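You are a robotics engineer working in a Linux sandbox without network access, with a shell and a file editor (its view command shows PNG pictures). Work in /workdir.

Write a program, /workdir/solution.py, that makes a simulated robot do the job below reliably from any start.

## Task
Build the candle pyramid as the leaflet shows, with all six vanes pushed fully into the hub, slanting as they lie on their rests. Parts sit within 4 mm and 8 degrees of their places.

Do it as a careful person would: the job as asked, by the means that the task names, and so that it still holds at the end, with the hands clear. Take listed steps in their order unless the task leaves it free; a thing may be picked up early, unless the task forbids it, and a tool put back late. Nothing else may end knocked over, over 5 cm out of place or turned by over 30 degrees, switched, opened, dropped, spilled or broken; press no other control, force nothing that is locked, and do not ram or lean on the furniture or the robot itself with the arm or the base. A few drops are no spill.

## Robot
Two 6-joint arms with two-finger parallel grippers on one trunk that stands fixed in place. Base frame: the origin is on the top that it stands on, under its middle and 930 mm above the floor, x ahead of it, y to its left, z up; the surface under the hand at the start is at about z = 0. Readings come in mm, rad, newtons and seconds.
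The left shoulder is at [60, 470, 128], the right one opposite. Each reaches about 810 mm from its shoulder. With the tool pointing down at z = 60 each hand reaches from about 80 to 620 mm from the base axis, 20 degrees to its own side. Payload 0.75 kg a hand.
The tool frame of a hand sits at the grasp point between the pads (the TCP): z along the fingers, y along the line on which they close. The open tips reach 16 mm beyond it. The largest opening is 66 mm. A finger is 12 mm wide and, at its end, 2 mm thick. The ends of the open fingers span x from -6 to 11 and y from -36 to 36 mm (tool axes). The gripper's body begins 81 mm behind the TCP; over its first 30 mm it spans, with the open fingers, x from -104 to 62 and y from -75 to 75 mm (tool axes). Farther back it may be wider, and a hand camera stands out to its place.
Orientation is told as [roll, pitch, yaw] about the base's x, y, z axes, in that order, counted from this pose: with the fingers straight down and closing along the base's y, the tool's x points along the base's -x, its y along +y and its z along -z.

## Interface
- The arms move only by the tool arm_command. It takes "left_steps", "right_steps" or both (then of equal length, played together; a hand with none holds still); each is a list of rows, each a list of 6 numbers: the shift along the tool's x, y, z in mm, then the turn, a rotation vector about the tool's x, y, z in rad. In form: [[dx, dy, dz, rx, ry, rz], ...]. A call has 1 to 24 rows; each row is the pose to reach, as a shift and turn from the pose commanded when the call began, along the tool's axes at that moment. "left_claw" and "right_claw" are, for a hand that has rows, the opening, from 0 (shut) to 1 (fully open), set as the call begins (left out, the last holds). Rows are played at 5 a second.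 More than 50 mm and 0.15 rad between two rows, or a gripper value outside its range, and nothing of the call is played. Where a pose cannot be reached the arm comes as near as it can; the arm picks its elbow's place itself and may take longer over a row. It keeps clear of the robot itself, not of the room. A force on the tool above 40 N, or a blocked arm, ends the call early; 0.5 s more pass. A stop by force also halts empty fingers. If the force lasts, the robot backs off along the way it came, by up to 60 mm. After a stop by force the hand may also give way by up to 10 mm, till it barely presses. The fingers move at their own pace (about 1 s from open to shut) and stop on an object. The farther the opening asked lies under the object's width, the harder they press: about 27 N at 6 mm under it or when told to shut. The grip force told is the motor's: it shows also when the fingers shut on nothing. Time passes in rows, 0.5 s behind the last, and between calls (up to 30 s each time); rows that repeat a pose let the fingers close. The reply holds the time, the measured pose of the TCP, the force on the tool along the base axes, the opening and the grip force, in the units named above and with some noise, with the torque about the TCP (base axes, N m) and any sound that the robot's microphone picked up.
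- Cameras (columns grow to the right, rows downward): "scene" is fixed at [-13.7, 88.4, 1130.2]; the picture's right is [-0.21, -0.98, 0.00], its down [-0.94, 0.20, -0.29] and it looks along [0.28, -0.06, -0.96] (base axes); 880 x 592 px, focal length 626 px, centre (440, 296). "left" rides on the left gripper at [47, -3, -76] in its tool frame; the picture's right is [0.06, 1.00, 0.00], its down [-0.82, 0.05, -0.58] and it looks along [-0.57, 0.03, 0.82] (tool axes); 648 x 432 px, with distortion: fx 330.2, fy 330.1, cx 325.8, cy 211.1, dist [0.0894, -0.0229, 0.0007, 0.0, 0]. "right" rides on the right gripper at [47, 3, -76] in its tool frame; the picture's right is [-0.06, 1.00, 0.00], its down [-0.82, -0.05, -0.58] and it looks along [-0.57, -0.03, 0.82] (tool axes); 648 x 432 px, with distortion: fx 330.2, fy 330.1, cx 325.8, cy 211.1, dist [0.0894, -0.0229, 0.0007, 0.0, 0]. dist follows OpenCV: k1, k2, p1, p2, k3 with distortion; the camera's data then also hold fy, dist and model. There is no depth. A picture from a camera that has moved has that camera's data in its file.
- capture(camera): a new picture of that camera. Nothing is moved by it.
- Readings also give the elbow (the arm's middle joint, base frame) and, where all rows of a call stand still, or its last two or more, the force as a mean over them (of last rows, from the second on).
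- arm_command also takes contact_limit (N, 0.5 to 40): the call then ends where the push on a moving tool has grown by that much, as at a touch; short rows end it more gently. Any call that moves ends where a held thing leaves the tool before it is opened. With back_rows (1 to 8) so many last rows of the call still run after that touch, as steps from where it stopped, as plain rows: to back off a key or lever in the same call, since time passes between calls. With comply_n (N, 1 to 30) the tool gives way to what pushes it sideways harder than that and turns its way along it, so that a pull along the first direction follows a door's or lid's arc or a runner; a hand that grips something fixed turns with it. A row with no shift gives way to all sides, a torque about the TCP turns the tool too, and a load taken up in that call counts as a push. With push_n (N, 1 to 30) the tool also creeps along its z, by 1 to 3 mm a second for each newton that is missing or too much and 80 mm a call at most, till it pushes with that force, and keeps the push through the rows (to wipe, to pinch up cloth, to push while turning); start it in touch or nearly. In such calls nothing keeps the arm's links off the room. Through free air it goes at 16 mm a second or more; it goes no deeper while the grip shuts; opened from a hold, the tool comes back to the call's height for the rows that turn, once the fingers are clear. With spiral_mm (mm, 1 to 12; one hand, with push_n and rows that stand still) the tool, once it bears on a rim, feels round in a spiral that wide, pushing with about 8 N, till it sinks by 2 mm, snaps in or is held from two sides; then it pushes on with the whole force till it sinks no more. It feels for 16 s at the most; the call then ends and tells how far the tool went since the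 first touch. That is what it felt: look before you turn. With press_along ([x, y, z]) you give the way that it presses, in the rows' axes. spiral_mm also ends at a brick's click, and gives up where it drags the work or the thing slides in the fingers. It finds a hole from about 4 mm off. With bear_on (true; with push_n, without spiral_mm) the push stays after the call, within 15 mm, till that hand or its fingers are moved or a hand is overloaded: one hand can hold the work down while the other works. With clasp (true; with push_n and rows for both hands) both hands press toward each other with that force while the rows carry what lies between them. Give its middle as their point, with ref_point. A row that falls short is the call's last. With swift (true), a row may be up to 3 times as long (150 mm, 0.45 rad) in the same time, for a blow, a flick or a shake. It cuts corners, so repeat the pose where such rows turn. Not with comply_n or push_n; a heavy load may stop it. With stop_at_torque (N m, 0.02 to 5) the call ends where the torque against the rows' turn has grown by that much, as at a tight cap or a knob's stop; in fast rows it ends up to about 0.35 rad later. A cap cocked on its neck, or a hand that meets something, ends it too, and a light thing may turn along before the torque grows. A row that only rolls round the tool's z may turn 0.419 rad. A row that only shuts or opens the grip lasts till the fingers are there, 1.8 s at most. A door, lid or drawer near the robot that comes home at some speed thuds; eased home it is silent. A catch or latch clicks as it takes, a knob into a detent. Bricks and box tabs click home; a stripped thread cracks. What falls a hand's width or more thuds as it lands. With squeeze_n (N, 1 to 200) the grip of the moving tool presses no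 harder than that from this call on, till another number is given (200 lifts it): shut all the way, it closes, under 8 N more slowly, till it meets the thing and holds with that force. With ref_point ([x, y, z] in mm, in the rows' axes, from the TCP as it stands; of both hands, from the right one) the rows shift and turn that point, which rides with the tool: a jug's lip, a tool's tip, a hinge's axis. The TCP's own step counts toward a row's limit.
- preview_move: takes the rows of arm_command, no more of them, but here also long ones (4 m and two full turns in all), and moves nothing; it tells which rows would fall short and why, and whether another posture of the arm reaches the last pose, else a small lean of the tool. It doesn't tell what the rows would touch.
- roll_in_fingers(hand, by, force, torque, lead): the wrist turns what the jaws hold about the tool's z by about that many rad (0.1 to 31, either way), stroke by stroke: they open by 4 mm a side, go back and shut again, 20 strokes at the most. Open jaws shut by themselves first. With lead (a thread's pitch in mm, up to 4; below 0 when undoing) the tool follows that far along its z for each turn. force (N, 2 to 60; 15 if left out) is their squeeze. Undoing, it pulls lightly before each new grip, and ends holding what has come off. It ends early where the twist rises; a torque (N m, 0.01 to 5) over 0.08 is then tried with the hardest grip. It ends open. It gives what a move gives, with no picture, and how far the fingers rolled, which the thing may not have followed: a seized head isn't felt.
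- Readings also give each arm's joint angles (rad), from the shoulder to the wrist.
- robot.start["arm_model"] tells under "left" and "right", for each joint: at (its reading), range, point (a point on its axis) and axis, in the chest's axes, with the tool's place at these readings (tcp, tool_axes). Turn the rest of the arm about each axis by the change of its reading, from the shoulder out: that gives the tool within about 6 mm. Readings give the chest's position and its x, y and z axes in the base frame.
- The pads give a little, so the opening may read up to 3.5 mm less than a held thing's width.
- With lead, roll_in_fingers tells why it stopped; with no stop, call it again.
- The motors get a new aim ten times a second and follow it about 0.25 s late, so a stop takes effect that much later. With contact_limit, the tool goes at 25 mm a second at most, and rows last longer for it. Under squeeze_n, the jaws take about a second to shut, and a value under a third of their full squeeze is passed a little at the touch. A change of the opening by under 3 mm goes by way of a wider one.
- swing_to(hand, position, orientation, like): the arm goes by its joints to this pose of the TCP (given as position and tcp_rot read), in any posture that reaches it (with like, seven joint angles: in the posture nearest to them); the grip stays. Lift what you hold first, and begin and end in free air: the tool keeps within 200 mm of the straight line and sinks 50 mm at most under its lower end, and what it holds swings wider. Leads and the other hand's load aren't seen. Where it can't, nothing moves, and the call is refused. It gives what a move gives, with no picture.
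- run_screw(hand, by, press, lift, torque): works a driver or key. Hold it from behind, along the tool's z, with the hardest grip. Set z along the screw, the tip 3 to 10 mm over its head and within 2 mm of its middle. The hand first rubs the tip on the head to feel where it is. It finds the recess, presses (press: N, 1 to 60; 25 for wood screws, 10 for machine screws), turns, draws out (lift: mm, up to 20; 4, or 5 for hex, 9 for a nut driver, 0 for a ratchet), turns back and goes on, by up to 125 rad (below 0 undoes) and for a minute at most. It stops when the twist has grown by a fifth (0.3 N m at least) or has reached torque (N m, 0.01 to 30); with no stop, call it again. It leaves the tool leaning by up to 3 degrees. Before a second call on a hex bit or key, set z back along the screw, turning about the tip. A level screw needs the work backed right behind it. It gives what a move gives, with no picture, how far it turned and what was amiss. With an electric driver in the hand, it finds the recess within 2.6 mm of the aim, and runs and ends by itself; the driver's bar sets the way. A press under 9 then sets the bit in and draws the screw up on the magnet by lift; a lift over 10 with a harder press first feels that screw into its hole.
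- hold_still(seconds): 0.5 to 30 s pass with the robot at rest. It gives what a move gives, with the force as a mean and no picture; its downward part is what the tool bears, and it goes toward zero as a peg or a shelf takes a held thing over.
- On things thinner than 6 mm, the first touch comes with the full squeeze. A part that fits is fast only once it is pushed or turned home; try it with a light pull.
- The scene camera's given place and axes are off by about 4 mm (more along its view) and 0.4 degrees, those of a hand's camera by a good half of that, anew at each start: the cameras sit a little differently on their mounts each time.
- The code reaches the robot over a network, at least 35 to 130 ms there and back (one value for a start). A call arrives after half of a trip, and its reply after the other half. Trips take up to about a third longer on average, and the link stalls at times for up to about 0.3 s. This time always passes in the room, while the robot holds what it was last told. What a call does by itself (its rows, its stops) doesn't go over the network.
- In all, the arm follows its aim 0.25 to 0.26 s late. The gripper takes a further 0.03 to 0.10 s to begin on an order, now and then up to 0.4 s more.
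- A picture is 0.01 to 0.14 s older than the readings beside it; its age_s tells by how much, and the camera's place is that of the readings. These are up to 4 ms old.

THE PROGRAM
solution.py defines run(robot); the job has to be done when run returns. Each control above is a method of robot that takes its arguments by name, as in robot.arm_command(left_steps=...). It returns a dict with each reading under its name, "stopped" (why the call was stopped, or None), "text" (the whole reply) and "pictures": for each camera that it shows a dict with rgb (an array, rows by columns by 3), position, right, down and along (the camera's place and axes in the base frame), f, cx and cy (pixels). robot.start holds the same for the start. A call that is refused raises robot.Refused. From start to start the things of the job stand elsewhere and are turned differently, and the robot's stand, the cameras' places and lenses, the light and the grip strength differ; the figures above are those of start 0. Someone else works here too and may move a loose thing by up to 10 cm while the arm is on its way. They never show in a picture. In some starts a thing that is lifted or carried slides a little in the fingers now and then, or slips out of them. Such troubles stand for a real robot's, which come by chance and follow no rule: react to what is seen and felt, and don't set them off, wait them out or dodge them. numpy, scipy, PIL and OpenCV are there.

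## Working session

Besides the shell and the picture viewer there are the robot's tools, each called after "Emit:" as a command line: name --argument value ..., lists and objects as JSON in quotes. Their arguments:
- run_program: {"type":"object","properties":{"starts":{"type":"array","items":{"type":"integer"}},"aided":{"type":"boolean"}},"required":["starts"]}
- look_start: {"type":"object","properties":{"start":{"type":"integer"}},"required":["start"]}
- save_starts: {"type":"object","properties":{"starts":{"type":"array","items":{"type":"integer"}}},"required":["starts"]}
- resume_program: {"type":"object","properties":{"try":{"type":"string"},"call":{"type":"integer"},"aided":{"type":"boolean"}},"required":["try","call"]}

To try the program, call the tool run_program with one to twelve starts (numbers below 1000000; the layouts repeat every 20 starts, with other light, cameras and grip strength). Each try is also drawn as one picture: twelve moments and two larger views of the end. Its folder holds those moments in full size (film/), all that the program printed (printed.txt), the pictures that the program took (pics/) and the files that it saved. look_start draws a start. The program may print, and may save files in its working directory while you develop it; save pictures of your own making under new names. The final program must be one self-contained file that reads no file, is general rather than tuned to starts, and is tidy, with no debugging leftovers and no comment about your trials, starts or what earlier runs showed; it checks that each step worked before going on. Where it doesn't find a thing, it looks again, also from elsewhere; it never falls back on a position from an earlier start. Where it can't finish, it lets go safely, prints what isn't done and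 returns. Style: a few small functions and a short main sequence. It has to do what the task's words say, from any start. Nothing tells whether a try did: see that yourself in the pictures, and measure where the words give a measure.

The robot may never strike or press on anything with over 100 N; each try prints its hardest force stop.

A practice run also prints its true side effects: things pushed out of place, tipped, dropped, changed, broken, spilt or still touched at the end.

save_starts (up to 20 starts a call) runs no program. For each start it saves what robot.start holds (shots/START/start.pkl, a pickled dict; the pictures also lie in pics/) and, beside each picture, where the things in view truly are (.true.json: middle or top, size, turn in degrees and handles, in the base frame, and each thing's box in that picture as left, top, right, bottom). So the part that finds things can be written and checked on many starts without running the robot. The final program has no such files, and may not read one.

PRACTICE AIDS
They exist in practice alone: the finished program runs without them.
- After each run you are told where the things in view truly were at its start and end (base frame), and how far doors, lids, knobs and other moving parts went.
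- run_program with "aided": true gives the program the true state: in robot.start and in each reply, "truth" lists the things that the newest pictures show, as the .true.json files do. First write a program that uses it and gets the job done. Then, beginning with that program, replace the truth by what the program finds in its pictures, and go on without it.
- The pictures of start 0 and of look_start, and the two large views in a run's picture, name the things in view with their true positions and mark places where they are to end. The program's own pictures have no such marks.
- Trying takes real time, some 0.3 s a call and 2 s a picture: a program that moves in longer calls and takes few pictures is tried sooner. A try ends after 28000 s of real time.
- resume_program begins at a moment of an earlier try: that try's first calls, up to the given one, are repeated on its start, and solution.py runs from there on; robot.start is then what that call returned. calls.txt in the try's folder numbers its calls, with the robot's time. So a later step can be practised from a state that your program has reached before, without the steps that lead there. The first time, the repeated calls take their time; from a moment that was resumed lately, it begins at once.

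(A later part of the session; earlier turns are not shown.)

```bash
cd /workdir; cat src/e_arm.py src/f_parts.py
```

```text
# ---------------------------------------------------------------- the arms

UPPER_ARM, FOREARM, HAND, BEND = 305.85, 300.0, 199.75, np.arctan2(59.55, 300)
LOWEST = np.array([-3.0, -1.75, 0.36, -3.0, 0.2, -3.0])
HIGHEST = np.array([3.0, 1.18, 2.95, 3.0, 2.1, 3.0])
PARKED = rad([0, -48, 124, 0, 85, 0])
POINTING_DOWN = np.diag([-1.0, 1.0, -1.0])
FULL_OPENING = 66.0


def tool_axes(azimuth, lean=0, roll=0):
    """Fingers that lean from straight down toward the azimuth, then roll (degrees)."""
    return rot(rad(azimuth) * Z) @ rot(-rad(lean) * Y) @ POINTING_DOWN @ rot(rad(roll) * Z)


def links(q):
    """The upper arm, forearm and tool for these joint angles, from the shoulder."""
    swing = rot(q[0] * Z)
    upper, fore = swing @ rot((q[1] + BEND) * Y), swing @ rot((q[1] + q[2]) * Y)
    elbow, tool = UPPER_ARM * upper[:, 2], fore @ rot(q[3] * Z) @ rot(q[4] * Y) @ rot(q[5] * Z)
    return pose(R=upper), pose(elbow, fore), pose(elbow + FOREARM * fore[:, 2] + HAND * tool[:, 2], tool)


def joints(T):
    """The joint angles for one or many tool poses; the elbow is past its limit where they are out of reach."""
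    R = T[..., :3, :3]
    x, y, z = np.moveaxis(T[..., :3, 3] - HAND * R[..., 2], -1, 0)
    cos = (x * x + y * y + z * z - UPPER_ARM ** 2 - FOREARM ** 2) / (2 * UPPER_ARM * FOREARM)
    swing, bend = np.arctan2(y, x), np.arccos(np.clip(cos, -1, 1))
    upper = np.arctan2(np.hypot(x, y), z) - np.arctan2(FOREARM * np.sin(bend), UPPER_ARM + FOREARM * np.cos(bend))
    out = np.stack([np.cos(swing), np.sin(swing), 0 * swing], -1)
    along = out * np.sin(upper + bend)[..., None] + Z * np.cos(upper + bend)[..., None]
    aside = np.cross(Z, out)
    M = np.stack([np.cross(aside, along), aside, along], -2) @ R
    return np.stack([swing, upper - BEND, bend + BEND, np.arctan2(M[..., 1, 2], M[..., 0, 2]),
                     np.arccos(np.clip(M[..., 2, 2], -1, 1)), np.arctan2(M[..., 2, 1], -M[..., 2, 0])], -1)


def within_limits(q):
    return np.all((q > LOWEST) & (q < HIGHEST), -1)


def sag_and_friction(q):
    """By how much the joints give under the arm's weight, and by how much they trail when they move."""
    fore = np.sin(q[1] + q[2])
    load = max(np.sin(q[1] + BEND) + 0.55 * fore, 0)
    return rad([0, load, 0.55 * fore, 0, 0.1, 0]), rad([0.28, 0.15 + 0.45 * load, 0.42 * fore, 0.13, 0.15, 0.35])


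class Arm:
    """One arm: where it truly is, learnt from its camera, and moves that allow for its soft joints."""

    def __init__(self, robot, name, stand):
        self.robot, self.name, self.stand = robot, name, stand
        self.side = 1 if name == 'left' else -1
        self.shoulder = pose([60, 470 * self.side, 128])
        self.error = np.zeros(18)           # of the shoulder's pose, the joints' zeros and the tool's pose
        self.covariance = np.diag(np.r_[9, 9, 6, rad([0.4, 0.4, 0.4, 1.5, 1.5, 1.5, 2.5, 2.5, 2.5]),
                                        1.5, 1.5, 1.5, rad([0.3, 0.3, 0.3])] ** 2)
        self.upper, self.fore = Frame(pose(), link_shape()), Frame(pose(), link_shape())
        self.hand = Frame(pose(), gripper_shape())
        self.fingers = [Frame(pose(), finger_shape(side), self.hand) for side in (1, -1)]
        self.bodies = [*self.fingers, self.hand, self.fore, self.upper]
        self.camera = Frame(inv(self.tool_reading(robot.start)) @ camera_pose(robot.start['pictures'][name]))
        self.nominal_camera = self.camera.T
        self.aim, self.adrift, self.way = None, True, np.zeros(6)
        self.held, self.q, self.mishaps = None, None, []
        self.read(robot.start)

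    def tool_reading(self, reply):
        R = Rotation.from_euler('xyz', reply[self.name + '_tcp_rot']).as_matrix()
        return pose(reply[self.name + '_position'], R @ POINTING_DOWN)

    def read(self, reply):
        self.width, self.force = reply[self.name + '_gripper_width'], np.array(reply[self.name + '_wrist_force'])
        self.take_reading(self.tool_reading(reply))

    def take_reading(self, T):
        q = joints(inv(self.shoulder) @ T)
        moved = 0 if self.q is None else min(norm(q - self.q), 1.0)
        self.covariance[12:, 12:] += spread(0.3, 0.06) ** 2 * moved
        self.q = q
        self.show()

    def root(self, error):
        return self.stand.T @ self.shoulder @ step(error[:6])

    def tool(self, q=None, error=None):
        """The tool's true pose at these joint readings."""
        q, error = self.q if q is None else q, self.error if error is None else error
        return self.root(error) @ links(q + error[6:12])[2] @ step(error[12:])

    def joints_for(self, T):
        return joints(inv(self.root(self.error)) @ T @ inv(step(self.error[12:]))) - self.error[6:12]

    def show(self, q=None, width=None):
        """Set the arm's bodies as they would stand at these joints, or as they stand now."""
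        q, width = self.q if q is None else q, self.width if width is None else width
        self.upper.T, self.fore.T, hand = (self.root(self.error) @ T for T in links(q + self.error[6:12]))
        self.hand.T = hand @ step(self.error[12:])
        for finger, side in zip(self.fingers, (1, -1)):
            finger.T = pose([0, side * width / 2, 0])

    def doubt(self):
        """How the tool's pose hangs on the errors, and its covariance."""
        T = self.tool()
        A = np.array([offset(T, self.tool(error=self.error + 1e-5 * d)) for d in np.eye(18)]).T / 1e-5
        return A, A @ self.covariance @ A.T + spread(0.15, 0.03) ** 2

    def learn(self, T, covariance):
        """Take in the tool's pose as a picture has shown it."""
        A, before = self.doubt()
        gain = self.covariance @ A.T @ np.linalg.inv(before)
        self.error = self.error + gain @ offset(self.tool(), T)
        self.covariance = self.covariance - gain @ (before - covariance) @ gain.T
        self.show()

    def strain(self, q):
        """A cost for joints near their limits or near where a step went wrong; infinite out of reach."""
        near = np.clip(1 - np.minimum(q - LOWEST, HIGHEST - q) / [0.3, 0.3, 0.8, 0.3, 0.5, 0.3], 0, 1)
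        cost = np.sum(near ** 2 * [2, 2, 3, 2, 2, 2], -1) + 0.1 * q[..., 3] ** 2
        cost += sum(2 * np.exp(-np.sum((q - mishap) ** 2, -1) / 0.15) for mishap in self.mishaps)
        return np.where(within_limits(q), cost, np.inf)

    def command(self, rows, **options):
        try:
            reply = self.robot.arm_command(**{self.name + '_steps': np.asarray(rows, float).tolist()}, **options)
        except self.robot.Refused as refusal:
            self.adrift = True
            raise Failed(f'the {self.name} arm refused a move: {refusal}')
        trouble = reply['stopped'] or ('short by' in reply['text'] and 'a pose was out of reach')
        self.read(self.robot.hold_still(seconds=1) if trouble else reply)
        self.adrift |= bool(trouble)
        if self.held and self.width < 0.45 * self.held.kind.width:
            part, self.held = self.held, None
            part.lose()
            raise Failed(f'the {part.kind.name} left the fingers')
        if trouble:
            raise Failed(f'the {self.name} arm was stopped: {trouble}')

    def take_up(self):
        """Make the commanded pose known again; where that is refused, the readings stand in for it."""
        self.aim, self.way = self.q - sag_and_friction(self.q)[0], np.zeros(6)
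        T = self.shoulder @ links(self.aim)[2]
        angles = Rotation.from_matrix(T[:3, :3] @ POINTING_DOWN).as_euler('xyz')
        with contextlib.suppress(self.robot.Refused):
            self.read(self.robot.swing_to(hand=self.name, position=T[:3, 3].tolist(), orientation=angles.tolist()))
            self.adrift = False

    def send(self, aims):
        for first in range(0, len(aims), 24):
            start, chunk = links(self.aim)[2], aims[first:first + 24]
            self.aim = chunk[-1]
            self.command([offset(start, links(q)[2]) for q in chunk])

    def follow(self, path, pace=45.0):
        """Go through these joint positions, by no more than `pace` mm a row."""
        if self.adrift:
            self.take_up()
        aims, last = [self.aim], self.q
        for q in path:
            sag, friction = sag_and_friction(q)
            self.way = np.clip(self.way + (q - last) / rad(0.15), -1, 1)
            aims += subdivide(aims[-1], q - sag + friction * self.way, pace)
            last = q
        self.send(aims[1:])

    def reach(self, poses):
        path = self.joints_for(np.array(poses))
        if not within_limits(path).all():
            raise Failed(f'the {self.name} arm cannot reach')
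        return path

    def move(self, T, pace):
        """Go straight to a tool pose."""
        start = self.tool()
        v = offset(start, T)
        count = int(max(norm(v[:3]) / (0.7 * pace), norm(v[3:]) / 0.1)) + 1
        self.follow(self.reach([start @ step(v * (k + 1) / count) for k in range(count)]), pace)

    def run_up(self, T, way):
        """Come to a pose along `way` with every joint moving, so that friction leaves much the same miss each time."""
        line = self.reach([shifted(T, -way * back) for back in (32, 24, 17, 11, 7, 3, 0)])
        span = line[-1] - line[0]
        extra = np.sign(span) * np.maximum(rad([0.5, 0.9, 0.7, 0.6, 0.6, 0.8]) - abs(span), 0)
        path = line - np.outer([1, 0.65, 0.3, 0, 0, 0, 0], extra)
        self.follow([line[2], path[0], *path])

    def ease(self):
        """Stop pressing and stay."""
        self.way = np.zeros(6)
        self.follow([self.q])

    def grip(self, width):
        self.command(np.zeros((1, 6)), **{self.name + '_claw': width / FULL_OPENING})


def subdivide(a, b, pace):
    """Joint positions from a to b that are each within a row's step of the last."""
    for count in itertools.count(1):
        path = np.linspace(a, b, count + 1)
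        tools = [links(q)[2] for q in path]
        steps = np.array([offset(A, B) for A, B in zip(tools, tools[1:])]).reshape(-1, 2, 3)
        if np.all(np.linalg.norm(steps, axis=2) < [pace, 0.14]):
            return list(path[1:])


# ---------------------------------------------------------------- the parts: how they may lie and be gripped

PAD = np.array([2.7, 0, 9])       # the middle of the fingers' hold, in the tool's axes


class Kind:
    """A sort of part. `middle` and `radius` bound its colours; tilts and twists (degrees) are the ways it may lie."""

    def __init__(self, name, shape, colour, middle, radius, tilts, twists, width, grasps):
        self.name, self.shape, self.colour, self.width = name, shape, MATERIAL[colour], width
        self.middle, self.radius = np.array(middle, float), radius
        self.round, self.two_sided = name in ('singer', 'pillar'), name in ('pillar', 'vane')
        self.lies = [rot(rad(yaw) * Z) @ rot(rad(tilt) * Y) @ rot(rad(twist) * Z)
                     for tilt in tilts for twist in twists for yaw in (range(0, 360, 20) if tilt else [0])]
        self.grasps, self.grasp_costs = (np.array(column) for column in zip(*grasps))


def grasp(point, azimuth, lean, roll, depth):
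    """The tool's pose on a part when `point` lies between the pads, `depth` behind the fingertips."""
    return pose(point, tool_axes(azimuth, lean, roll)) @ pose([-PAD[0], 0, depth - 16])


def upright_grasps(heights, depth, leans=(15, 25, 35, 45, 50, 55, 60, 65, 75, 90, 105, 120)):
    return [(grasp([0, 0, height], azimuth, lean, roll, depth), cost + ((lean - 30) / 30) ** 2 + roll / 120)
            for height, cost in heights for lean in leans for roll in (0, 180) for azimuth in range(0, 360, 15)]


TURNTABLE = Kind('turntable', turntable_shape(), 'green', [0, 0, 20], 57, (0, 13, 26, 112), [0], 6,
                 upright_grasps([(115, 0), (140, 0.5)], 10))
SINGER = Kind('singer', singer_shape(), 'red', [0, 0, 24], 36, (0, 70, 90), [0], 20, upright_grasps([(25, 0)], 6))
PILLAR = Kind('pillar', pillar_shape(), 'pine', [0, 0, 66], 66, (0, 75, 90), [0], 20,
              upright_grasps([(78, 0), (116, 0.7)], 9))
CROSS = Kind('cross', cross_shape(), 'walnut', [0, 0, 6], 100, (0, 12), range(0, 90, 15), 26,
             [(grasp(-out * level(rad(azimuth)) + 8 * Z, azimuth, lean, 0, 4), ((lean - 35) / 30) ** 2 + out / 100)
              for azimuth in range(0, 360, 90) for lean in range(15, 60, 5) for out in (32, 45)])
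HUB = Kind('hub', hub_shape(), 'red', [0, 0, 14], 29, (0, 24, 90, 140), (0, 20, 40), 15.4,
           upright_grasps([(31, 0)], 4.5, (0, 15, 25, 35, 45, 60, 75)))
VANE = Kind('vane', vane_shape(), 'pine', [64, 0, 0], 64, (0, 30, 150), (90, -90), 8,
            [(turn(rad(twist) * X) @ grasp([24.5, 0, 0], 180, lean, roll, 2.5 if twist else 5),
              ((lean - 20) / 15) ** 2 + roll / 90 + abs(twist) / 15)
             for lean in range(0, 45, 5) for roll in (0, 180) for twist in (0, -30, 30)])


class Part(Frame):
    def __init__(self, kind, T=None):
        super().__init__(pose() if T is None else T, kind.shape)
        self.kind, self.found, self.sure, self.fitted = kind, T is not None, T is not None, False
        self.setbacks, self.lying = 0, self.T[:3, :3]

    def middle(self):
        return apply(self.world(), self.kind.middle)

    def spread(self, shift, tilt, pivot=None):
        return spread(shift, np.multiply(tilt, [1, 1, not self.kind.round]),
                      self.kind.middle if pivot is None else pivot)

    def face_up(self):
        """Of the two poses that look alike, take the one with z upward."""
        if self.kind.two_sided and self.world()[2, 2] < 0:
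            self.T = self.T @ pose(self.kind.middle, rot(np.pi * X)) @ pose(-self.kind.middle)

    def ride(self, parent):
        T = self.world()
        self.parent, self.T = parent, T if parent is None else inv(parent.world()) @ T

    def lose(self):
        self.ride(None)
        self.found = self.sure = self.fitted = False


def patches(view, kind, others):
    """The middles of the patches of a kind's colour that the other bodies do not account for."""
    mask = cv2.morphologyEx((view.materials[::2, ::2] == kind.colour).astype('u1'), cv2.MORPH_OPEN, np.ones((2, 2)))
    cells = np.argwhere(mask)
    if not len(cells):
        return []
    depth, material = view.expect(cells[:, ::-1] * 2, others)[:2]
    mask[tuple(cells[np.isin(material, [kind.colour, MATERIAL['robot'], MATERIAL['unknown']])].T)] = 0
    area = np.zeros(mask.shape)
    area[tuple(cells.T)] = (2 * depth / view.f[0]) ** 2
    count, labels, _, middles = cv2.connectedComponentsWithStats(cv2.morphologyEx(mask, cv2.MORPH_OPEN, np.ones((2, 2))))
    areas = np.bincount(labels.ravel(), area.ravel(), count)
    return [2 * middles[k] for k in np.argsort(-areas) if k and areas[k] > 2.5 * kind.radius][:6]


def guesses(view, kind, pixel, others):
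    """Ways in which a part may lie at this pixel, as (area explained, share of it borne out, pose)."""
    spot = view.on_level(pixel, 30)[0]
    ground = max(60 - cast(others, spot + 30 * Z, -Z[None])[0][0], 0)
    depth = norm(spot - view.eye())
    cell = kind.radius / 16 * view.f[0] / depth
    grid = pixel + cell * np.moveaxis(np.mgrid[-26:27, -26:27], 0, -1)[..., ::-1]
    behind, expected = (a.reshape(53, 53) for a in view.expect(grid, others)[:2])
    spots = np.clip(np.rint(grid), 0, view.size - 1).astype(int)
    seen = view.materials[spots[..., 1], spots[..., 0]]
    open_ = view.inside(grid, 0) & (behind > depth - kind.radius)
    colours = [kind.colour] + ([MATERIAL['black'], MATERIAL['pine']] if kind is SINGER else [])
    evidence = np.dstack([open_ * np.where(seen == c, expected != c, -0.7 if c == kind.colour else -0.1)
                          for c in colours]).astype('f4')
    rays, trial, found = view.rays(grid[8:-8, 8:-8]), Frame(pose(), kind.shape), []
    for R in kind.lies:
        height = ground - ((kind.shape.skin - kind.middle) @ R[2]).min()
        trial.T = pose(view.on_level(pixel, height)[0] - R @ kind.middle, R)
        material = cast([trial], view.eye(), rays)[1].reshape(37, 37)
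        template = np.dstack([material == c for c in colours]).astype('f4')
        score = cv2.matchTemplate(evidence, template, cv2.TM_CCORR)
        row, column = np.unravel_index(score.argmax(), score.shape)
        middle = view.on_level(grid[18 + row, 18 + column], height)[0]
        share = min(score.max() / max(template[..., 0].sum(), 1), 1)
        found.append((score.max() * (1 + 0.03 * R[2, 2]), share, pose(middle - R @ kind.middle, R)))
    return found


def recognise(view, part):
    """Poses in which the view may show the part, the likeliest first."""
    others = [b for b in view.bodies if b is not part]
    found = [g for pixel in patches(view, part.kind, others) for g in guesses(view, part.kind, pixel, others)]
    return sorted((g for g in found if g[1] > 0.4), key=lambda g: -g[0])
```

```bash
cd /workdir; cat src/g_bench.py
```

```text
# ---------------------------------------------------------------- the bench: what stands where, and looking at it

class Bench:
    def __init__(self, robot):
        self.robot = robot
        self.stand = Frame(pose([-330, 0, 0]), stand_shape())
        self.shoulders = Frame(pose(), shoulders_shape(), self.stand)
        self.room, self.lamp, self.mat, self.racks, self.base = (
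            Frame(pose(), shape()) for shape in (room_shape, lamp_shape, mat_shape, racks_shape, base_shape))
        self.turntable, self.hub, self.cross = Part(TURNTABLE), Part(HUB), Part(CROSS, CROSS_REST)
        self.singers = [Part(SINGER) for _ in SINGER_HOLES]
        self.pillars = [Part(PILLAR, T) for T in PILLAR_RACK]
        self.vanes = [Part(VANE, T) for T in VANE_RESTS]
        self.parts = [self.turntable, self.hub, *self.singers, *self.pillars, self.cross, *self.vanes]
        self.left, self.right = self.arms = [Arm(robot, name, self.stand) for name in ('left', 'right')]
        self.scene_error = pose()

    def other(self, arm):
        return self.right if arm is self.left else self.left

    def things(self):
        return [self.lamp, self.shoulders, self.room, self.stand, *self.landmarks()] + [p for p in self.parts if p.found]

    def bodies(self):
        """What hides things in a picture."""
        return self.things()[2:] + self.left.bodies + self.right.bodies

    def obstacles(self, arm):
        return [b for b in self.things() if arm.hand not in b.chain()] + self.other(arm).bodies

    def riders(self, part):
        """The part and all that is fitted to it."""
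        return [p for p in [self.base, *self.parts] if part in p.chain()]

    def landmarks(self):
        return [self.mat, self.racks, self.base]


def scene_view(bench, picture=None):
    picture = picture or bench.robot.capture(camera='scene')['pictures']['scene']
    return View(picture, camera_pose(picture) @ bench.scene_error, bench.stand, bench.bodies())


def hand_view(bench, arm):
    picture = bench.robot.capture(camera=arm.name)['pictures'][arm.name]
    arm.take_reading(camera_pose(picture) @ inv(arm.nominal_camera))
    return View(picture, arm.camera.T, arm.hand, bench.bodies())


def find_mat(bench):
    """Find where the robot stands to the mat, from the scene camera."""
    view = scene_view(bench)
    marks = bench.landmarks() + [p for p in bench.parts if p.found]
    view.bodies = [bench.room, *marks]
    rough = Fit([view], marks, {bench.stand: spread([60, 60, 0], [0, 0, 1.5])})
    rough.sweep()
    rough.sweep(0.25)
    for arm in bench.arms:
        arm.show()
    view.bodies = bench.bodies()
    fit = Fit([view], marks, {bench.stand: spread([10, 10, 0], [0, 0, 0.7]), view: spread([3, 3, 6], 0.4)}).refine()
    bench.scene_error = bench.scene_error @ inv(fit.prior[1]) @ view.T
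    for arm in bench.arms:
        arm.show()
    if fit.support(*marks)[0] < 0.5:
        raise Failed('the mat was not found')


def calibrate_camera(robot, arm):
    """Find how the hand's camera sits on its mount from the open fingers in its pictures."""
    arm.grip(FULL_OPENING)
    reading = arm.tool_reading(robot.hold_still(seconds=2))
    pictures = [robot.capture(camera=arm.name)['pictures'][arm.name], robot.start['pictures'][arm.name]]
    arm.nominal_camera = inv(reading) @ camera_pose(pictures[0])
    fingers = [Frame(f.T, f.shape) for f in arm.fingers]
    arm.camera.T = arm.nominal_camera
    fit = Fit([View(p, pose(), arm.camera, fingers) for p in pictures], fingers,
              {arm.camera: spread([1.5, 1.5, 2.5], 0.2)})
    fit.sweep()
    fit.refine()


def fit_roughly(views, subjects, frame, root):
    fit = Fit(views, subjects, {frame: root})
    if fit.sweep() > 3:
        fit.sweep(0.5)
    fit.refine((6, 3))


def look(bench, arms, doubts=None, earlier=()):
    """Take a picture with each of these hands, and fit the hands, the base and the doubted parts to them."""
    views, doubts = [hand_view(bench, arm) for arm in arms], doubts or {}
    roots = {arm.hand: np.linalg.cholesky(arm.doubt()[1]) for arm in arms}
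    fit = Fit(views + list(earlier), bench.landmarks() + list(doubts),
              {**roots, bench.base: spread([0.4, 0.4, 0], [0, 0, 0.2]), **doubts})
    marks = bench.landmarks() + [p for p in bench.parts if p.sure and p not in doubts and p.parent is None]
    for arm, view in zip(arms, views):
        fit_roughly([view], marks, arm.hand, 1.5 * roots[arm.hand])
    for part, root in doubts.items():
        fit_roughly(fit.views, bench.riders(part), part, root)
    fit.refine((3, 2))
    seen = [(arm, arm.hand.T, fit.doubt(arm.hand)) for arm in arms]
    for view in views:
        view.freeze([b for arm in bench.arms for b in arm.bodies])
    for arm, T, covariance in seen:
        arm.learn(T, covariance)
    if fit.expected(bench.base) > 60 and fit.support(bench.base)[0] < 0.3:
        follow_base(bench, views)
    return fit


def follow_base(bench, views):
    """Find the base anew; if it stands elsewhere, the step in hand is given up."""
    base, before, scene = bench.base, bench.base.T, scene_view(bench)
    for shown, shift, tilt in (([scene], 45, 0), ([scene], 3, 15), ([scene, *views], 2, 2)):
        fit = Fit(shown, bench.riders(base), {base: spread([shift, shift, 0], [0, 0, tilt])})
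        fit.sweep()
        fit.refine((5, 3, 2))
    if fit.support(base)[0] > 0.5 and norm(offset(before, base.T)[:3]) > 2:
        raise Failed('the base has been moved')
    base.T = before


def peek(bench, doubts):
    """Fit the doubted parts alone to a picture from each hand, for when the whole pyramid may be leaning."""
    views = [hand_view(bench, arm) for arm in bench.arms]
    fit = Fit(views, list(doubts), doubts)
    for part, root in doubts.items():
        fit_roughly(views, bench.riders(part), part, root)
    return fit.refine((3, 2))


def borne_out(fit, part):
    """Whether the pictures show the part's edges; where these are faint, its colour must fill its outline."""
    share, count = fit.support(part)
    return count > 12 and (share > 0.45 or share > 0.2 and fit.filled(part) > 0.8)


def missing(fit, part):
    """Whether the part should show well in the pictures, and does not."""
    return fit.expected(part) > 40 and fit.support(part)[0] < 0.25 and fit.filled(part) < 0.5


def find_holes(turntable, views):
    """Turn the empty turntable about its shaft till its holes lie on the dark spots of its disc."""
    angles = rad(np.arange(-60, 60, 2))
    ring = np.array([0 * X] + [6.8 * level(k * np.pi / 3) for k in range(6)])
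    points = apply(turntable.world(), [rot(a * Z) @ hole + ring for a in angles for hole in SINGER_HOLES])
    darkness = np.zeros(len(points))
    for view in views:
        pixels, away = view.project(points), points[:, 0] - view.eye()
        light = np.log(lookup(view.rgb, pixels)[..., 1] + 5)
        clear = cast(view.bodies, view.eye(), unit(away))[0] > np.linalg.norm(away, axis=1) - 5
        darkness += np.clip(light[:, 1:].min(1) - light[:, 0], 0, 0.6) * (clear & view.inside(pixels).all(1))
    turntable.T = turntable.T @ turn(angles[np.argmax(darkness.reshape(-1, 3).sum(1) - 0.05 * abs(angles))] * Z)
    Fit(views, [turntable], {turntable: turntable.spread(0.3, [0.3, 0.3, 3])}).refine((5, 3, 2))


def find_turn(bench, holder, views):
    """See if the turntable or the hub is turned as thought, and else try it at every turn about the shaft."""
    riders, start = bench.riders(holder), holder.T
    if riders == [bench.turntable]:
        return find_holes(holder, views)
    results = [(12, start)]
    for angle in rad(np.arange(0, 360, 20)):
        holder.T = start @ turn(angle * Z)
        fit = Fit(views, riders, {holder: holder.spread(0.5, [1, 1, 5])})
        fit.sweep(budget=400)
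        share, count = fit.refine((5, 3, 2)).support(*(riders[1:] or riders))
        results.append((share * share * count, holder.T))
        if angle == 0 and share > 0.55 and count > 40:
            break
    holder.T = max(results, key=lambda r: r[0])[1]


def free_seats(holder, seats, parts):
    """The seats on a holder that none of these parts has taken."""
    return [T for T in seats
            if all(norm(apply(T, p.kind.middle) - apply(p.T, p.kind.middle)) > 35 for p in parts if p.parent is holder)]


def identify(bench, views, part):
    """Fit the part to the patch of its colour in the last view; True if the pictures bear that out."""
    part.ride(None)
    for view in views:
        view.bodies = [b for b in view.bodies if b is not part] + [part]
    tried, results, found = [], [], recognise(views[-1], part)
    for score, _, T in [(max([g[0] for g in found], default=1), 1, part.T)] + found:
        if len(tried) < 6 and all(differ(part.kind, T, other) for other in tried):
            tried.append(T)
            part.T = T
            fit = Fit(views, [part], {part: part.spread(4, 9)})
            fit.sweep(budget=3000)
            fit.sweep(0.5, 1000)
            share, count = fit.refine((6, 3, 2)).support(part)
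            results.append((share * share * count * score * borne_out(fit, part), part.T))
    best, part.T = max(results + [(0, part.T)], key=lambda r: r[0])
    part.found = part.sure = best > 0
    part.face_up()
    skin, toward_eye = apply(part.T, part.shape.skin), views[-1].eye() - part.middle()
    sunk = np.max(ground_level(skin[:, 0], skin[:, 1]) - skin[:, 2], initial=0)
    part.T = shifted(part.T, toward_eye * sunk / toward_eye[2])
    return part.sure


def differ(kind, A, B):
    turned = angle_between(A[:3, 2], B[:3, 2]) if kind.round else deg(norm(offset(A, B)[3:]))
    return turned > 15 or norm(apply(A, kind.middle) - apply(B, kind.middle)) > kind.radius / 2


def spot_lost(bench, view):
    """Give a rough place to each lost part that shows in the view."""
    for part in bench.parts:
        found = [] if part.found else recognise(view, part)
        if found:
            part.T, part.found, part.sure = found[0][2], True, False
            view.bodies.append(part)
```

```bash
cd /workdir; cat src/h_plan.py; cat dev/debug.py
```

```text
# ---------------------------------------------------------------- planning moves

AWKWARD = 5.0       # a grasp that costs more than this is worth a change of grip


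def travel(a, b):
    return np.max(abs(a - b) * [2, 2, 2, 1, 1, 1], -1)


def cheapest(costs, extra, tries=400):
    """The index with the least cost plus extra(index), and that sum; `extra` is slow and never negative."""
    best, least = None, np.inf
    for k in np.argsort(costs)[:tries]:
        if not costs[k] < least - 0.05:
            break
        total = costs[k] + extra(k)
        if total < least:
            best, least = k, total
    return best, least


def gap_at(bench, arm, q, limit=25.0):
    """How near the arm and its load come to anything at these joints."""
    arm.show(q)
    obstacles = bench.obstacles(arm)
    gap = clearance(arm.bodies[:4] + [b for b in [arm.held] if b], obstacles, limit)
    arm.show()
    return gap


def crowding(bench, arm, poses, width):
    """A cost for how near the hand comes to things at these tool poses; infinite if it cannot be there."""
    fingers, body = 6.0, 25.0
    obstacles = [b for b in bench.things() if b not in (bench.mat, bench.room, arm.held)]
    for q in arm.joints_for(np.array(poses)):
        if not within_limits(q):
            body = 0
            break
        arm.show(q, width)
        fingers = clearance(arm.fingers, obstacles, fingers)
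        body = clearance(arm.bodies[2:4], obstacles + [bench.mat, bench.room], body)
        if fingers < 1 or body < 6 or clearance(arm.fingers, [bench.mat, bench.room], 1) < 0.7:
            body = 0
            break
    arm.show()
    return np.inf if body < 6 else 3 * (1 - fingers / 6) ** 2 + 2 * (1 - body / 25) ** 2


def backed(T, distance):
    return T @ pose(-distance * Z)


def exits(arm, q):
    """Joint positions above and behind the tool's pose at q, and with the arm drawn in."""
    T = arm.tool(q)
    poses = [shifted(backed(T, back), up * Z) for back in (0, 50, 110) for up in (0, 45, 100, 170, 250)]
    found = arm.joints_for(np.array(poses[1:]))
    drawn = [[q[0], *rad(pair), *wrist] for pair in ((-35, 118), (-10, 103), (12, 78))
             for wrist in (q[3:], [0, rad(180 - sum(pair) - 10), q[5]])]
    return [*found[within_limits(found)], *drawn]


def route(bench, arm, goal):
    """Joint positions that lead to the goal joints high and clear of everything, or None."""
    nodes = np.array([arm.q, goal, *exits(arm, arm.q), *exits(arm, goal)])
    ends = np.array([arm.tool(q)[:3, 3] for q in nodes[:2]])
    gaps = np.array([gap_at(bench, arm, q) * 0.6 - 0.5 for q in nodes[:2]])

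    def free(q):
        away = arm.tool(q)[:3, 3] - ends
        aside = np.linalg.norm(away[:, :2], axis=1)
        need = min(15, *(gaps + 0.08 * np.linalg.norm(away, axis=1)))
        high = ends[0, 2] + away[0, 2] > min(130, *(ends[:, 2] - 25 + 0.5 * aside))
        return high and gap_at(bench, arm, q, need + 1) > need

    @functools.cache
    def passable(i, j):
        path = subdivide(nodes[i], nodes[j], 22.0)[::-1]
        return all(free(path[k]) for k in np.argsort(np.arange(len(path)) * 0.618034 % 1))

    costs = np.linalg.norm((nodes[:, None] - nodes) * [2, 2, 2, 1, 1, 0.5], axis=2) + 0.1
    while True:
        before = dijkstra(costs, indices=1, return_predecessors=True)[1]
        legs, i = [], 0
        while before[i] >= 0:
            legs.append((i, before[i]))
            i = before[i]
        blocked = next((leg for leg in legs if not passable(*leg)), None)
        if blocked is None:
            return [q for i, j in legs for q in subdivide(nodes[i], nodes[j], 42.0)] or None
        costs[blocked] = costs[blocked[::-1]] = np.inf


def go(bench, arm, T, make_way=True):
    """Take the tool to a pose by a clear way."""
    goal, other = arm.reach(T), bench.other(arm)
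    path = route(bench, arm, goal) if clearance(ghost(arm, T), other.bodies, 30) > 20 or not make_way else None
    if path is None and make_way and not other.held:
        park(bench, other)
        path = route(bench, arm, goal)
    if path is None:
        raise Failed(f'no clear way for the {arm.name} arm')
    arm.follow(path, 48.0)


def park(bench, arm):
    go(bench, arm, arm.tool(PARKED), False)


def viewpoint(bench, arm, points, distance, dip, azimuth=None, across=None, avoid=(), shun=()):
    """A tool pose from which the hand's camera sees the points past `avoid`, and that keeps out of `shun`."""
    target = np.mean(points, 0)
    options = np.array(list(itertools.product(range(-180, 180, 15), range(10, 90, 10), (1, 1.25, 1.55, 1.9))), float)
    options[:, 2] *= distance
    poses = []
    for turned, down, far in options:
        R = tool_axes(turned, 55 - down)
        poses.append(pose(target - R @ apply(arm.camera.T, far * Z), R))
    q = arm.joints_for(np.array(poses))
    costs = arm.strain(q) + ((options[:, 1] - dip) / 25) ** 2 + 2.5 * (options[:, 2] / distance - 1) + 0.2 * travel(q, arm.q)
    if azimuth is not None:
        costs += 2 - 2 * np.cos(rad(options[:, 0]) - azimuth)
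    if across is not None:
        costs += 1.5 * np.cos(rad(options[:, 0]) - across) ** 2

    def hindrance(k):
        arm.show(q[k])
        obstacles = [b for b in bench.things() if b is not bench.other(arm).held] + list(avoid)
        eye, gap = apply(arm.hand.T, arm.camera.T[:3, 3]), clearance(arm.bodies[:4], obstacles + list(shun), 45)
        arm.show()
        hidden = cast(obstacles, eye, unit(points - eye))[0] < np.linalg.norm(points - eye, axis=1) - 12
        return np.inf if gap < 22 else (1 - gap / 45) + 6 * hidden.mean()

    best, _ = cheapest(costs, hindrance)
    if best is None:
        raise Failed(f'no place from which the {arm.name} hand can look')
    return poses[best]


def watch(bench, arm, poses, points, width):
    """Bring the other hand to where it sees the points and is clear of the arm at these tool poses."""
    watcher, ghosts = bench.other(arm), [b for T in poses for b in ghost(arm, T, width)]
    rotor = [Frame(pose(), rotor_shape(), bench.base)] if bench.hub.fitted else []
    go(bench, watcher, viewpoint(bench, watcher, points, 190, 35, across=heading(poses[0][:3, 2]),
                                 avoid=arm.bodies + ghosts, shun=rotor))


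def ghost(arm, T, width=None):
    """Copies of the arm's bodies as they would stand at a tool pose."""
    arm.show(arm.joints_for(T), width)
    bodies = [Frame(b.world(), b.shape) for b in arm.bodies]
    arm.show()
    return bodies


class Place:
    """Where a part is to go: its seats on a holder (any will do) and the way in, in the part's axes.

    `depth` is the length of the hole, and `costs` tell the handy seats from the awkward ones.
    """

    def __init__(self, holder, seats, depth, way=-Z, costs=0.0):
        self.holder, self.seats, self.depth, self.way, self.known = holder, np.array(seats), depth, way, {}
        self.costs = np.broadcast_to(costs, len(seats))

    def only(self, k):
        return Place(self.holder, self.seats[k:k + 1], self.depth, self.way)

    @property
    def poses(self):
        return self.holder.world() @ self.seats

    def shortfall(self, k, part):
        """How far the part is short of a seat, how far off the seat's axis, and by how many degrees it is turned."""
        off = offset(self.poses[k], part.world())
        short = -off[:3] @ self.way
        return short, norm(off[:3] + short * self.way), deg(norm(off[3:]))

    def entered(self, part):
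        """The seat in whose hole the part sits, or None."""
        short, aside, turned = np.array([self.shortfall(k, part) for k in range(len(self.seats))]).T
        k = np.argmin(aside + 0.2 * turned)
        return k if -4 < short[k] < self.depth - 1 and aside[k] < 10 and turned[k] < 25 else None

    def short_of(self, k, distance):
        """The part's pose this far short of a seat."""
        return self.holder.world() @ self.seats[k] @ pose(-self.way * distance)


def turned_about(T, count):
    return [T @ turn(2 * np.pi * k / count * Z) for k in range(count)]


def choose_place(bench, arm, part, grip, place, start, known):
    """The cheapest of a place's poses for a part held with this grip (the tool's pose on the part)."""
    def crowded(k):
        T = place.short_of(k, place.depth / 4) @ grip
        key = (T.round(1) + 0.0).tobytes()
        if key not in known:
            high = place.short_of(k, place.depth + 32) @ grip
            known[key] = crowding(bench, arm, [T, high, backed(T, 45)], part.kind.width + 12)
        return known[key]

    q = arm.joints_for(place.poses @ grip)
    return cheapest(arm.strain(q) + place.costs + 0.4 * travel(q, start), crowded, 40)


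def reach_for(bench, arm, part, T):
    """The cost of gripping a part with the tool at T, and the best opening for that."""
    poses = [T, backed(T, 25), backed(T, 55), shifted(T, 35 * Z)]
    choices = [(crowding(bench, arm, poses, part.kind.width + spare), part.kind.width + spare) for spare in (14, 8)]
    return min(choices, key=lambda choice: choice[0])


def choose_grasp(bench, arm, part, place):
    """The cheapest grasp with which the arm can both take the part and put it in its place."""
    grasps, known = part.kind.grasps, place.known.setdefault(arm, {})
    q = arm.joints_for(part.world() @ grasps)
    costs = arm.strain(q) + part.kind.grasp_costs + np.where((part.world() @ grasps)[:, 2, 2] > -0.35, np.inf, 0)
    at_place, can = np.zeros(len(grasps)), costs < np.inf
    at_place[can] = (arm.strain(arm.joints_for(place.poses @ grasps[can, None])) + place.costs).min(1)

    def rest(k):
        part.found = False
        cost = choose_place(bench, arm, part, grasps[k], place, q[k], known)[1] - at_place[k]
        part.found = True
        return cost if cost == np.inf else cost + reach_for(bench, arm, part, part.world() @ grasps[k])[0]

    best, cost = cheapest(costs + at_place, rest, 900)
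    return cost, arm, None if best is None else grasps[best]


def best_grasp(bench, part, place, arms):
    return min((choose_grasp(bench, arm, part, place) for arm in arms), key=lambda choice: choice[0])


def free_spots(bench, part):
    """Points on the mat or the table with room for the part, the nearest first."""
    room = Frame(pose(), Shape().lathe('unknown', [(part.kind.radius + 5, 3), (part.kind.radius + 5, 60)]))
    others = [b for b in bench.things() if b is not part] + [Frame(pose(), rotor_shape(), bench.base)]
    spots = []
    for x, y in itertools.product(range(-190, 200, 20), range(-440, 360, 20)):
        room.T = pose([x, y, ground_level(x, y)])
        on_one_level = room.T[2, 3] == 0 or min(x - MAT_X[0], MAT_X[1] - x, y - MAT_Y[0], MAT_Y[1] - y) > 35
        if on_one_level and clearance([room], others, 1) > 0:
            spots.append(room.T[:3, 3])
    chosen = []
    for spot in sorted(spots, key=lambda p: norm(p - part.middle())):
        if all(norm(spot - other) > 130 for other in chosen):
            chosen.append(spot)
    return chosen


def resting_poses(bench, part):
    """Poses in which the part can be laid down, the way up that it lay before."""
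    height = -((part.shape.skin - part.kind.middle) @ part.lying[2]).min()
    return [T @ pose(R=part.lying) @ pose(-part.kind.middle)
            for spot in free_spots(bench, part) for T in turned_about(pose(spot + height * Z), 12)]


def staging(bench, part, place, arms):
    """Where the part may be laid down, turned so that it can then be taken to its place."""
    here, seats, costs = part.T, [], []
    for part.T in resting_poses(bench, part):
        cost = best_grasp(bench, part, place, arms)[0] if len(seats) < 16 else np.inf
        if cost < AWKWARD:
            seats.append(part.T)
            costs.append(2 * cost)
    part.T = here
    return Place(bench.mat, seats, 0, -part.lying[2], costs) if seats else None

# ---- development hooks
LOG=dict(follow=[],calls=[]); NLOOK=[0]; NCALL=[0]; NOW=[0.]
def fmt(T): return '%s tilt%.1f yaw%.1f'%(T[:3,3].round(1),angle_between(T[:3,2],Z),deg(heading(T[:3,0])))
def desc(T): return 'az%.0f lean%.0f %s'%(deg(heading(T[:3,2])),angle_between(T[:3,2],-Z),'up' if T[2,0]>0 else 'dn')
class Spy:
    def __init__(s,r): s.r=r; s.start=r.start; s.Refused=r.Refused
    def __getattr__(s,n):
        def f(**k):
            NCALL[0]+=1
            r=getattr(s.r,n)(**k)
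            if r.get('time'): NOW[0]=r['time']
            extra=[l for l in r['text'].split('\n') if l and not l.startswith(('time','left_','right_','chest','stops so far')) and 'joints allow a turn' not in l] if n!='capture' else []
            if r.get('stopped') or extra: print('  ! call',NCALL[0],n,r.get('stopped'),extra)
            return r
        return f
_look=look
def look(bench,arms,doubts=None,earlier=()):
    t=time.process_time(); before=[a.tool() for a in arms]; P0={p:p.T.copy() for p in doubts or {}}
    NLOOK[0]+=1; pickle.dump(dict(state=get_state(bench),call=NCALL[0],arms=[a.name for a in arms],doubts=[(bench.parts.index(p),r) for p,r in (doubts or {}).items()]),open('K%03d.pkl'%NLOOK[0],'wb'))
    fit=_look(bench,arms,doubts,earlier)
    s=' look%d c%d t%.0f'%(NLOOK[0],NCALL[0],NOW[0])
    for a,T in zip(arms,before):
        o=offset(T,a.tool()); s+=' %s %.1fmm %.2fd'%(a.name[0],norm(o[:3]),deg(norm(o[3:])))
    s+=' marks %.2f/%d'%fit.support(*bench.landmarks())+' base %.2f'%fit.support(bench.base)[0]
    for p,T in P0.items():
        o=offset(T,p.T); s+=' | %s %.2f/%d d%.1f,%.1f %s'%(p.kind.name,*fit.support(p),norm(o[:3]),deg(norm(o[3:])),fmt(p.world()))
    print(s+' cpu%.1f'%(time.process_time()-t))
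    ims=[draw(e) for e in fit.edges[:len(arms)]]
    cv2.imwrite('L%03d.jpg'%NLOOK[0],np.hstack(ims)[...,::-1],[1,90])
    return fit
_peek=peek; LAST=['']
def peek(bench,doubts):
    P0={p:p.world() for p in doubts}
    NLOOK[0]+=1; pickle.dump(dict(state=get_state(bench),call=NCALL[0],arms=['left','right'],doubts=[(bench.parts.index(p),r) for p,r in doubts.items()]),open('K%03d.pkl'%NLOOK[0],'wb'))
    fit=_peek(bench,doubts)
    LAST[0]=' peek%d c%d t%.0f'%(NLOOK[0],NCALL[0],NOW[0])+''.join(' | %s %.2f/%d d%.1f,%.1f'%(p.kind.name,*fit.support(p),norm(offset(T,p.world())[:3]),deg(norm(offset(T,p.world())[3:]))) for p,T in P0.items())
    cv2.imwrite('L%03d.jpg'%NLOOK[0],np.hstack([draw(e) for e in fit.edges])[...,::-1],[1,90])
    return fit
_dc=Insertion.depth_check
def _depth_check(self):
    sf=self.place.shortfall; got=[]
    self.place.shortfall=lambda k,p:(got.append((sf(k,p),offset(self.place.poses[k],p.world()))),got[-1][0])[1]
    r=_dc(self); del self.place.shortfall
    print(LAST[0],'=> short %.1f aside %.1f'%got[0][0][:2],'rot',deg(got[0][1][3:]).round(1),'miss',r[1].round(1),'' if r[0]<99 else 'REJECTED'); return r
Insertion.depth_check=_depth_check
_judge=judge
def judge(part,place):
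    k=int(np.argmin([s[1]+.2*s[2] for s in [place.shortfall(k,part) for k in range(len(place.seats))]])); r=_judge(part,place)
    print(' judged',part.kind.name,r,'short %.1f aside %.1f turned %.1f'%place.shortfall(k,part)); return r
_ri=Insertion.run_in
def _run_in(self,d,*a):
    _ri(self,d,*a); print('   run_in',d,'miss',(self.part.world()[:3,3]-self.lead(d)[:3,3]).round(1),'aside',np.round(a,1))
Insertion.run_in=_run_in
_ft=find_turn
def find_turn(bench,h,views):
    y=heading(h.T[:3,0]); _ft(bench,h,views); d=deg(wrap(heading(h.T[:3,0])-y))
    if abs(d)>1.5: print('   holes %s %.1f'%(h.kind.name[:3],d))
_follow=Arm.follow
def follow(self,path,*a,**k):
    q0=self.q; r=_follow(self,path,*a,**k)
    LOG['follow'].append((self.name,NOW[0],q0,np.array(path),self.aim,self.q,self.way.copy(),0,self.force,self.held.kind.name if self.held else None))
    return r
Arm.follow=follow
_bg=best_grasp; QUIET=[0]
def best_grasp(bench,part,place,arms):
    t=time.process_time(); c,arm,g=_bg(bench,part,place,arms)
    if not QUIET[0]: print(' grasp',part.kind.name,arm.name,fmt(part.world()),None if g is None else desc(part.world()@g),'cost %.1f cpu%.1f'%(c,time.process_time()-t))
    return c,arm,g
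_stg=staging
def staging(*a):
    QUIET[0]=1; t=time.process_time(); r=_stg(*a); QUIET[0]=0; print(' staging',r and len(r.seats),'cpu%.1f'%(time.process_time()-t)); return r
_grip=Arm.grip
def grip(self,w,**k):
    _grip(self,w,**k)
    if w==0: print('  gripped',self.width)
Arm.grip=grip
_id=identify
def identify(bench,views,part):
    t=time.process_time(); r=_id(bench,views,part); print(' identify',part.kind.name,r,fmt(part.T),'cpu%.1f'%(time.process_time()-t)); return r
def save_state(bench,tag):
    pickle.dump(get_state(bench),open('S%04d.pkl'%NCALL[0],'wb')); print('== state',tag,'call',NCALL[0],'t%.0f'%NOW[0])
def load_state(bench,f):
    set_state(bench,pickle.load(open(f,'rb'))); NCALL[0]=int(f[-8:-4])
_fp=fit_part
def fit_part(bench,part):
    save_state(bench,'before %s %d'%(part.kind.name,bench.parts.index(part))); return _fp(bench,part)
_ph=press_home; _tr=turn_rotor; _pa=put_aside
def press_home(bench,part):
    save_state(bench,'before press %d'%bench.parts.index(part)); return _ph(bench,part)
def turn_rotor(bench,part):
    save_state(bench,'before rotor %d'%bench.parts.index(part)); _tr(bench,part); print('swing left %.0f'%deg(turn_to_face(bench,part.world()[:3,0])-np.pi/3))
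_fb=follow_base
def follow_base(bench,views):
    try: _fb(bench,views)
    finally: print('swing base',fmt(bench.base.T))
def put_aside(bench,arm): print('staging aside'); _pa(bench,arm)
_run=run
def run(robot):
    try:
        robot=Spy(robot)
        if not RESUME: return _run(robot)
        robot.start=dict(robot.start,pictures=pickle.load(open('/workdir/shots/0/start.pkl','rb'))['pictures'])
        if 'left_position' not in robot.start: robot.start.update({k:v for k,v in robot.hold_still(seconds=.5).items() if k!='pictures'})
        bench=Bench(robot); load_state(bench,'/workdir/runs/'+RESUME); resumed(bench)
    finally: pickle.dump(LOG,open('log.pkl','wb'))
def resumed(bench):
    try: build(bench)
    except Failed as e: print('Stopped:',e)
    finish(bench)
_route=route
def route(bench,arm,goal):
    t=time.process_time(); r=_route(bench,arm,goal); t=time.process_time()-t
    if t>1.5: print('  route cpu%.1f'%t)
    if r is None:
        print('no route',arm.name,deg(arm.q),deg(goal),[gap_at(bench,arm,q,20) for q in (arm.q,goal)])
    return r
```

```bash
cd /workdir; cat src/c_model.py | head -130; cat dev/x_early.py dev/state.py
```

```text
# ---------------------------------------------------------------- the kit (origin: the table under the base's middle)

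MAT_TOP, BASE_TOP, BEARING_TOP = 12.0, 32.0, 36.0
MAT_X, MAT_Y = (-150, 215), (-375, 375)
PILLAR_LENGTH, PILLAR_PEG = 132.0, 11.0
SHAFT_LENGTH, DISC_TOP = 157.0, 23.4
SINGER_PEG, CROSS_THICKNESS = 9.0, 12.0
HUB_FLAT, SOCKET_HEIGHT, SOCKET_DEPTH, VANE_LENGTH = 22.0, 11.0, 13.8, 110.0
SHAFT_FOOT, PILLAR_FOOT, CROSS_FOOT, HUB_FOOT = 24.4, 21.0, 142.0, 166.0
PILLAR_HOLES = [85 * level(rad(a)) for a in (-45, 45, -135, 135)]
SINGER_HOLES = [38 * level(rad(a)) + DISC_TOP * Z for a in (0, 120, 240)]
PILLAR_RACK = [pose([x, 345, 15]) for x in (-90, -30, 30, 90)]
VANE_RESTS = [pose([x, y, 30], rot(-np.pi / 2 * Z)) for y in (-130, -262) for x in (40, -30, -100)]
CROSS_REST = pose([112, 215, MAT_TOP], rot(np.pi / 4 * Z))


def ground_level(x, y):
    return MAT_TOP * ((MAT_X[0] < x) & (x < MAT_X[1]) & (MAT_Y[0] < y) & (y < MAT_Y[1]))


def room_shape():
    """The table, and the space that the leaflet, the wall and the carton take up."""
    s = Shape().box('table', (-360, 480), (-900, 900), (-40, 0), edges=False)
    s.block('unknown', [(x, y, z) for x, z in ((250, 0), (375, 290), (430, 290), (430, 0)) for y in (-275, 225)])
    s.box('unknown', (430, 500), (-900, 900), (0, 900), edges=False)
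    return s.box('unknown', (-400, 430), (-900, -598), (0, 215), edges=False)


def lamp_shape():
    return Shape().box('unknown', (-270, 430), (262, 570), (535, 850), edges=False)


def mat_shape():
    s = Shape().box('mat', MAT_X, MAT_Y, (0, MAT_TOP - 1))
    s.box('mat', np.add(MAT_X, (1.5, -1.5)), np.add(MAT_Y, (1.5, -1.5)), (0, MAT_TOP), edges=False)
    return s.box('paper', (-146.2, -132), (-65.2, 65.2), (MAT_TOP, MAT_TOP + 0.1))


def racks_shape():
    s = Shape().box('pine', (-110, 110), (330, 360), (MAT_TOP, 26))
    s.box('pine', (-100, -40), (175, 235), (MAT_TOP, 28)).hole(-70, 205, 28, 3.2, 'knot')
    s.box('pine', (115, 145), (-270, -110), (MAT_TOP, 24))
    for y in (-130, -190, -250):
        s.hole(130, y, 24, 4.4, 'knot')
    for rest in VANE_RESTS:
        T = shifted(rest, -rest[2, 3] * Z)
        s.box('pine', (2.5, 12), (-8, 8), (MAT_TOP, 26), T)
        for ys in ((-8, -5), (5, 8)):
            s.box('pine', (2.5, 12), ys, (26, 28), T)
        s.box('pine', (85.5, 95), (-23, -19.2), (MAT_TOP, 23.3), T)
        s.box('pine', (85.5, 95), (3.5, 11.9), (MAT_TOP, 33), T)
    return s


def base_shape():
    s = Shape().lathe('walnut', [(105, MAT_TOP), (105, BASE_TOP)])
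    s.lathe('brass', [(16, BASE_TOP), (16, BEARING_TOP)]).hole(0, 0, BEARING_TOP, 3.1)
    for k, hole in enumerate(PILLAR_HOLES):
        ring = 88 * level(k * np.pi / 2)
        s.lathe('brass', [(10, BASE_TOP), (10, 41)], pose(ring)).hole(*ring[:2], 41, 6.8)
        s.hole(*hole[:2], BASE_TOP, 6.1)
    return s


def turntable_shape():
    s = Shape().lathe('green', [(56, 11.8), (56, DISC_TOP)]).lathe('steel', [(1, 0), (3, 3), (3, 11.8)])
    s.lathe('steel', [(3, DISC_TOP), (3, SHAFT_LENGTH - 2.2), (0.6, SHAFT_LENGTH)])
    for hole in SINGER_HOLES:
        s.hole(*hole, 4.2)
    return s


def singer_shape():
    s = Shape().lathe('pine', [(2.8, 0), (4, 1.2), (4, SINGER_PEG)])
    s.lathe('red', [(9.9, SINGER_PEG), (10, 27.2), (9.3, 33.2), (4.5, 41.4)])
    s.lathe('pine', [(4.5, 41.4), (6.4, 42.2), (7.2, 45.7), (6, 51)])
    return s.lathe('black', [(9.5, 51), (9.7, 52.2), (5.9, 52.2), (5.9, 59.9)])


def pillar_shape():
    half = [(4.2, 0), (6, 2), (6, PILLAR_PEG), (10, PILLAR_PEG), (10, 21), (7.2, 26.2), (10.2, 32), (10.2, 35),
            (7.2, 41.1), (10, 44.9)]
    return Shape().lathe('pine', half + [(r, PILLAR_LENGTH - z) for r, z in half[::-1]])


def cross_shape():
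    s = Shape()
    bar = [(100, 7), (94, 13), (-94, 13), (-100, 7), (-100, -7), (-94, -13), (94, -13), (100, -7)]
    for k in range(2):
        s.prism('walnut', bar, 0, CROSS_THICKNESS, turn(k * np.pi / 2 * Z))
    for k in range(4):
        s.hole(*85 * level(k * np.pi / 2)[:2], CROSS_THICKNESS, 6.3)
    s.hole(0, 0, CROSS_THICKNESS, 3.5)
    return s


def hub_shape():
    corners = [HUB_FLAT / np.cos(np.pi / 6) * level(rad(a))[:2] for a in range(30, 360, 60)]
    s = Shape().prism('red', corners, 0, 22).lathe('red', [(7.7, 22), (7.7, 37.3), (5, 40)])
    for k in range(6):
        s.box('socket', (SOCKET_HEIGHT - 4.1, SOCKET_HEIGHT + 4.1), (-4.3, 4.3), (HUB_FLAT - 0.02, HUB_FLAT + 0.02),
              turn(k * np.pi / 3 * Z) @ turn(-np.pi / 2 * Y))
    return s


def vane_shape():
    blade = [(36, -9), (98, -20), (VANE_LENGTH, -13), (VANE_LENGTH, 13), (98, 20), (36, 9)]
    return Shape().box('pine', (0, 42), (-4, 4), (-3.8, 3.8)).prism('pine', blade, -1.1, 1.1, turn(rad(30) * X))


def rotor_shape():
    """The space that the vanes sweep."""
    return Shape().lathe('unknown', [(120, HUB_FOOT - 8), (120, HUB_FOOT + 24)])


# ---------------------------------------------------------------- the robot's body

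def stand_shape():
    s = Shape().lathe('unknown', [(48, 0), (48, 100)])
    s.lathe('unknown', [(24, 100), (24, 500)], turn(-0.2 * Y))
    for y in (-470, 470):
        s.lathe('robot', [(105, 0), (105, 15), (65, 15), (65, 130)], pose([60, y, 0]))
    return s


def shoulders_shape():
    """The space round the shoulders that the robot keeps its hands out of."""
    return Shape().lathe('unknown', [(90, 70), (90, 170)], pose([60, -470, 0])).lathe(
_mt=Insertion.move_to; PROV=[0]
def _move_to(self,short,pace=3.0):
    if PROV[0] and self.part.kind is VANE and self.bench.vanes.index(self.part)%2==0: short=max(short,6.0)
    _mt(self,short,pace)
Insertion.move_to=_move_to
_run2=run
def run(robot):
    PROV[0]=int(abs(robot.start['pictures']['scene']['position'][0])*10)%3==0
    if PROV[0]: print('swing PROVOKED')
    _run2(robot)
def get_state(bench):
    idx=lambda p: None if p is None else 'base' if p is bench.base else ('hand' if p in [a.hand for a in bench.arms] else bench.parts.index(p))
    return dict(base=bench.base.T,stand=bench.stand.T,scene=bench.scene_error,parts=[dict({k:v for k,v in p.__dict__.items() if k not in ('shape','kind','parent')},parent=idx(p.parent)) for p in bench.parts],
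      arms=[dict({k:getattr(a,k) for k in 'error covariance nominal_camera aim adrift way q width'.split()},cam=a.camera.T,held=idx(a.held)) for a in bench.arms])
def set_state(bench,st):
    bench.base.T=st.get('base',pose()); bench.stand.T=st['stand']; bench.scene_error=st['scene']
    for p,x in zip(bench.parts,st['parts']):
        p.__dict__.update(x); p.parent=bench.parts[x['parent']] if isinstance(x['parent'],int) else bench.base if x['parent']=='base' else None
    for a,d in zip(bench.arms,st['arms']):
        d=dict(d); a.camera.T=d.pop('cam'); h=d.pop('held'); a.adrift=d['aim'] is None; a.__dict__.update(d); a.show()
        if h is not None: a.held=bench.parts[h]; a.held.parent=a.hand
```

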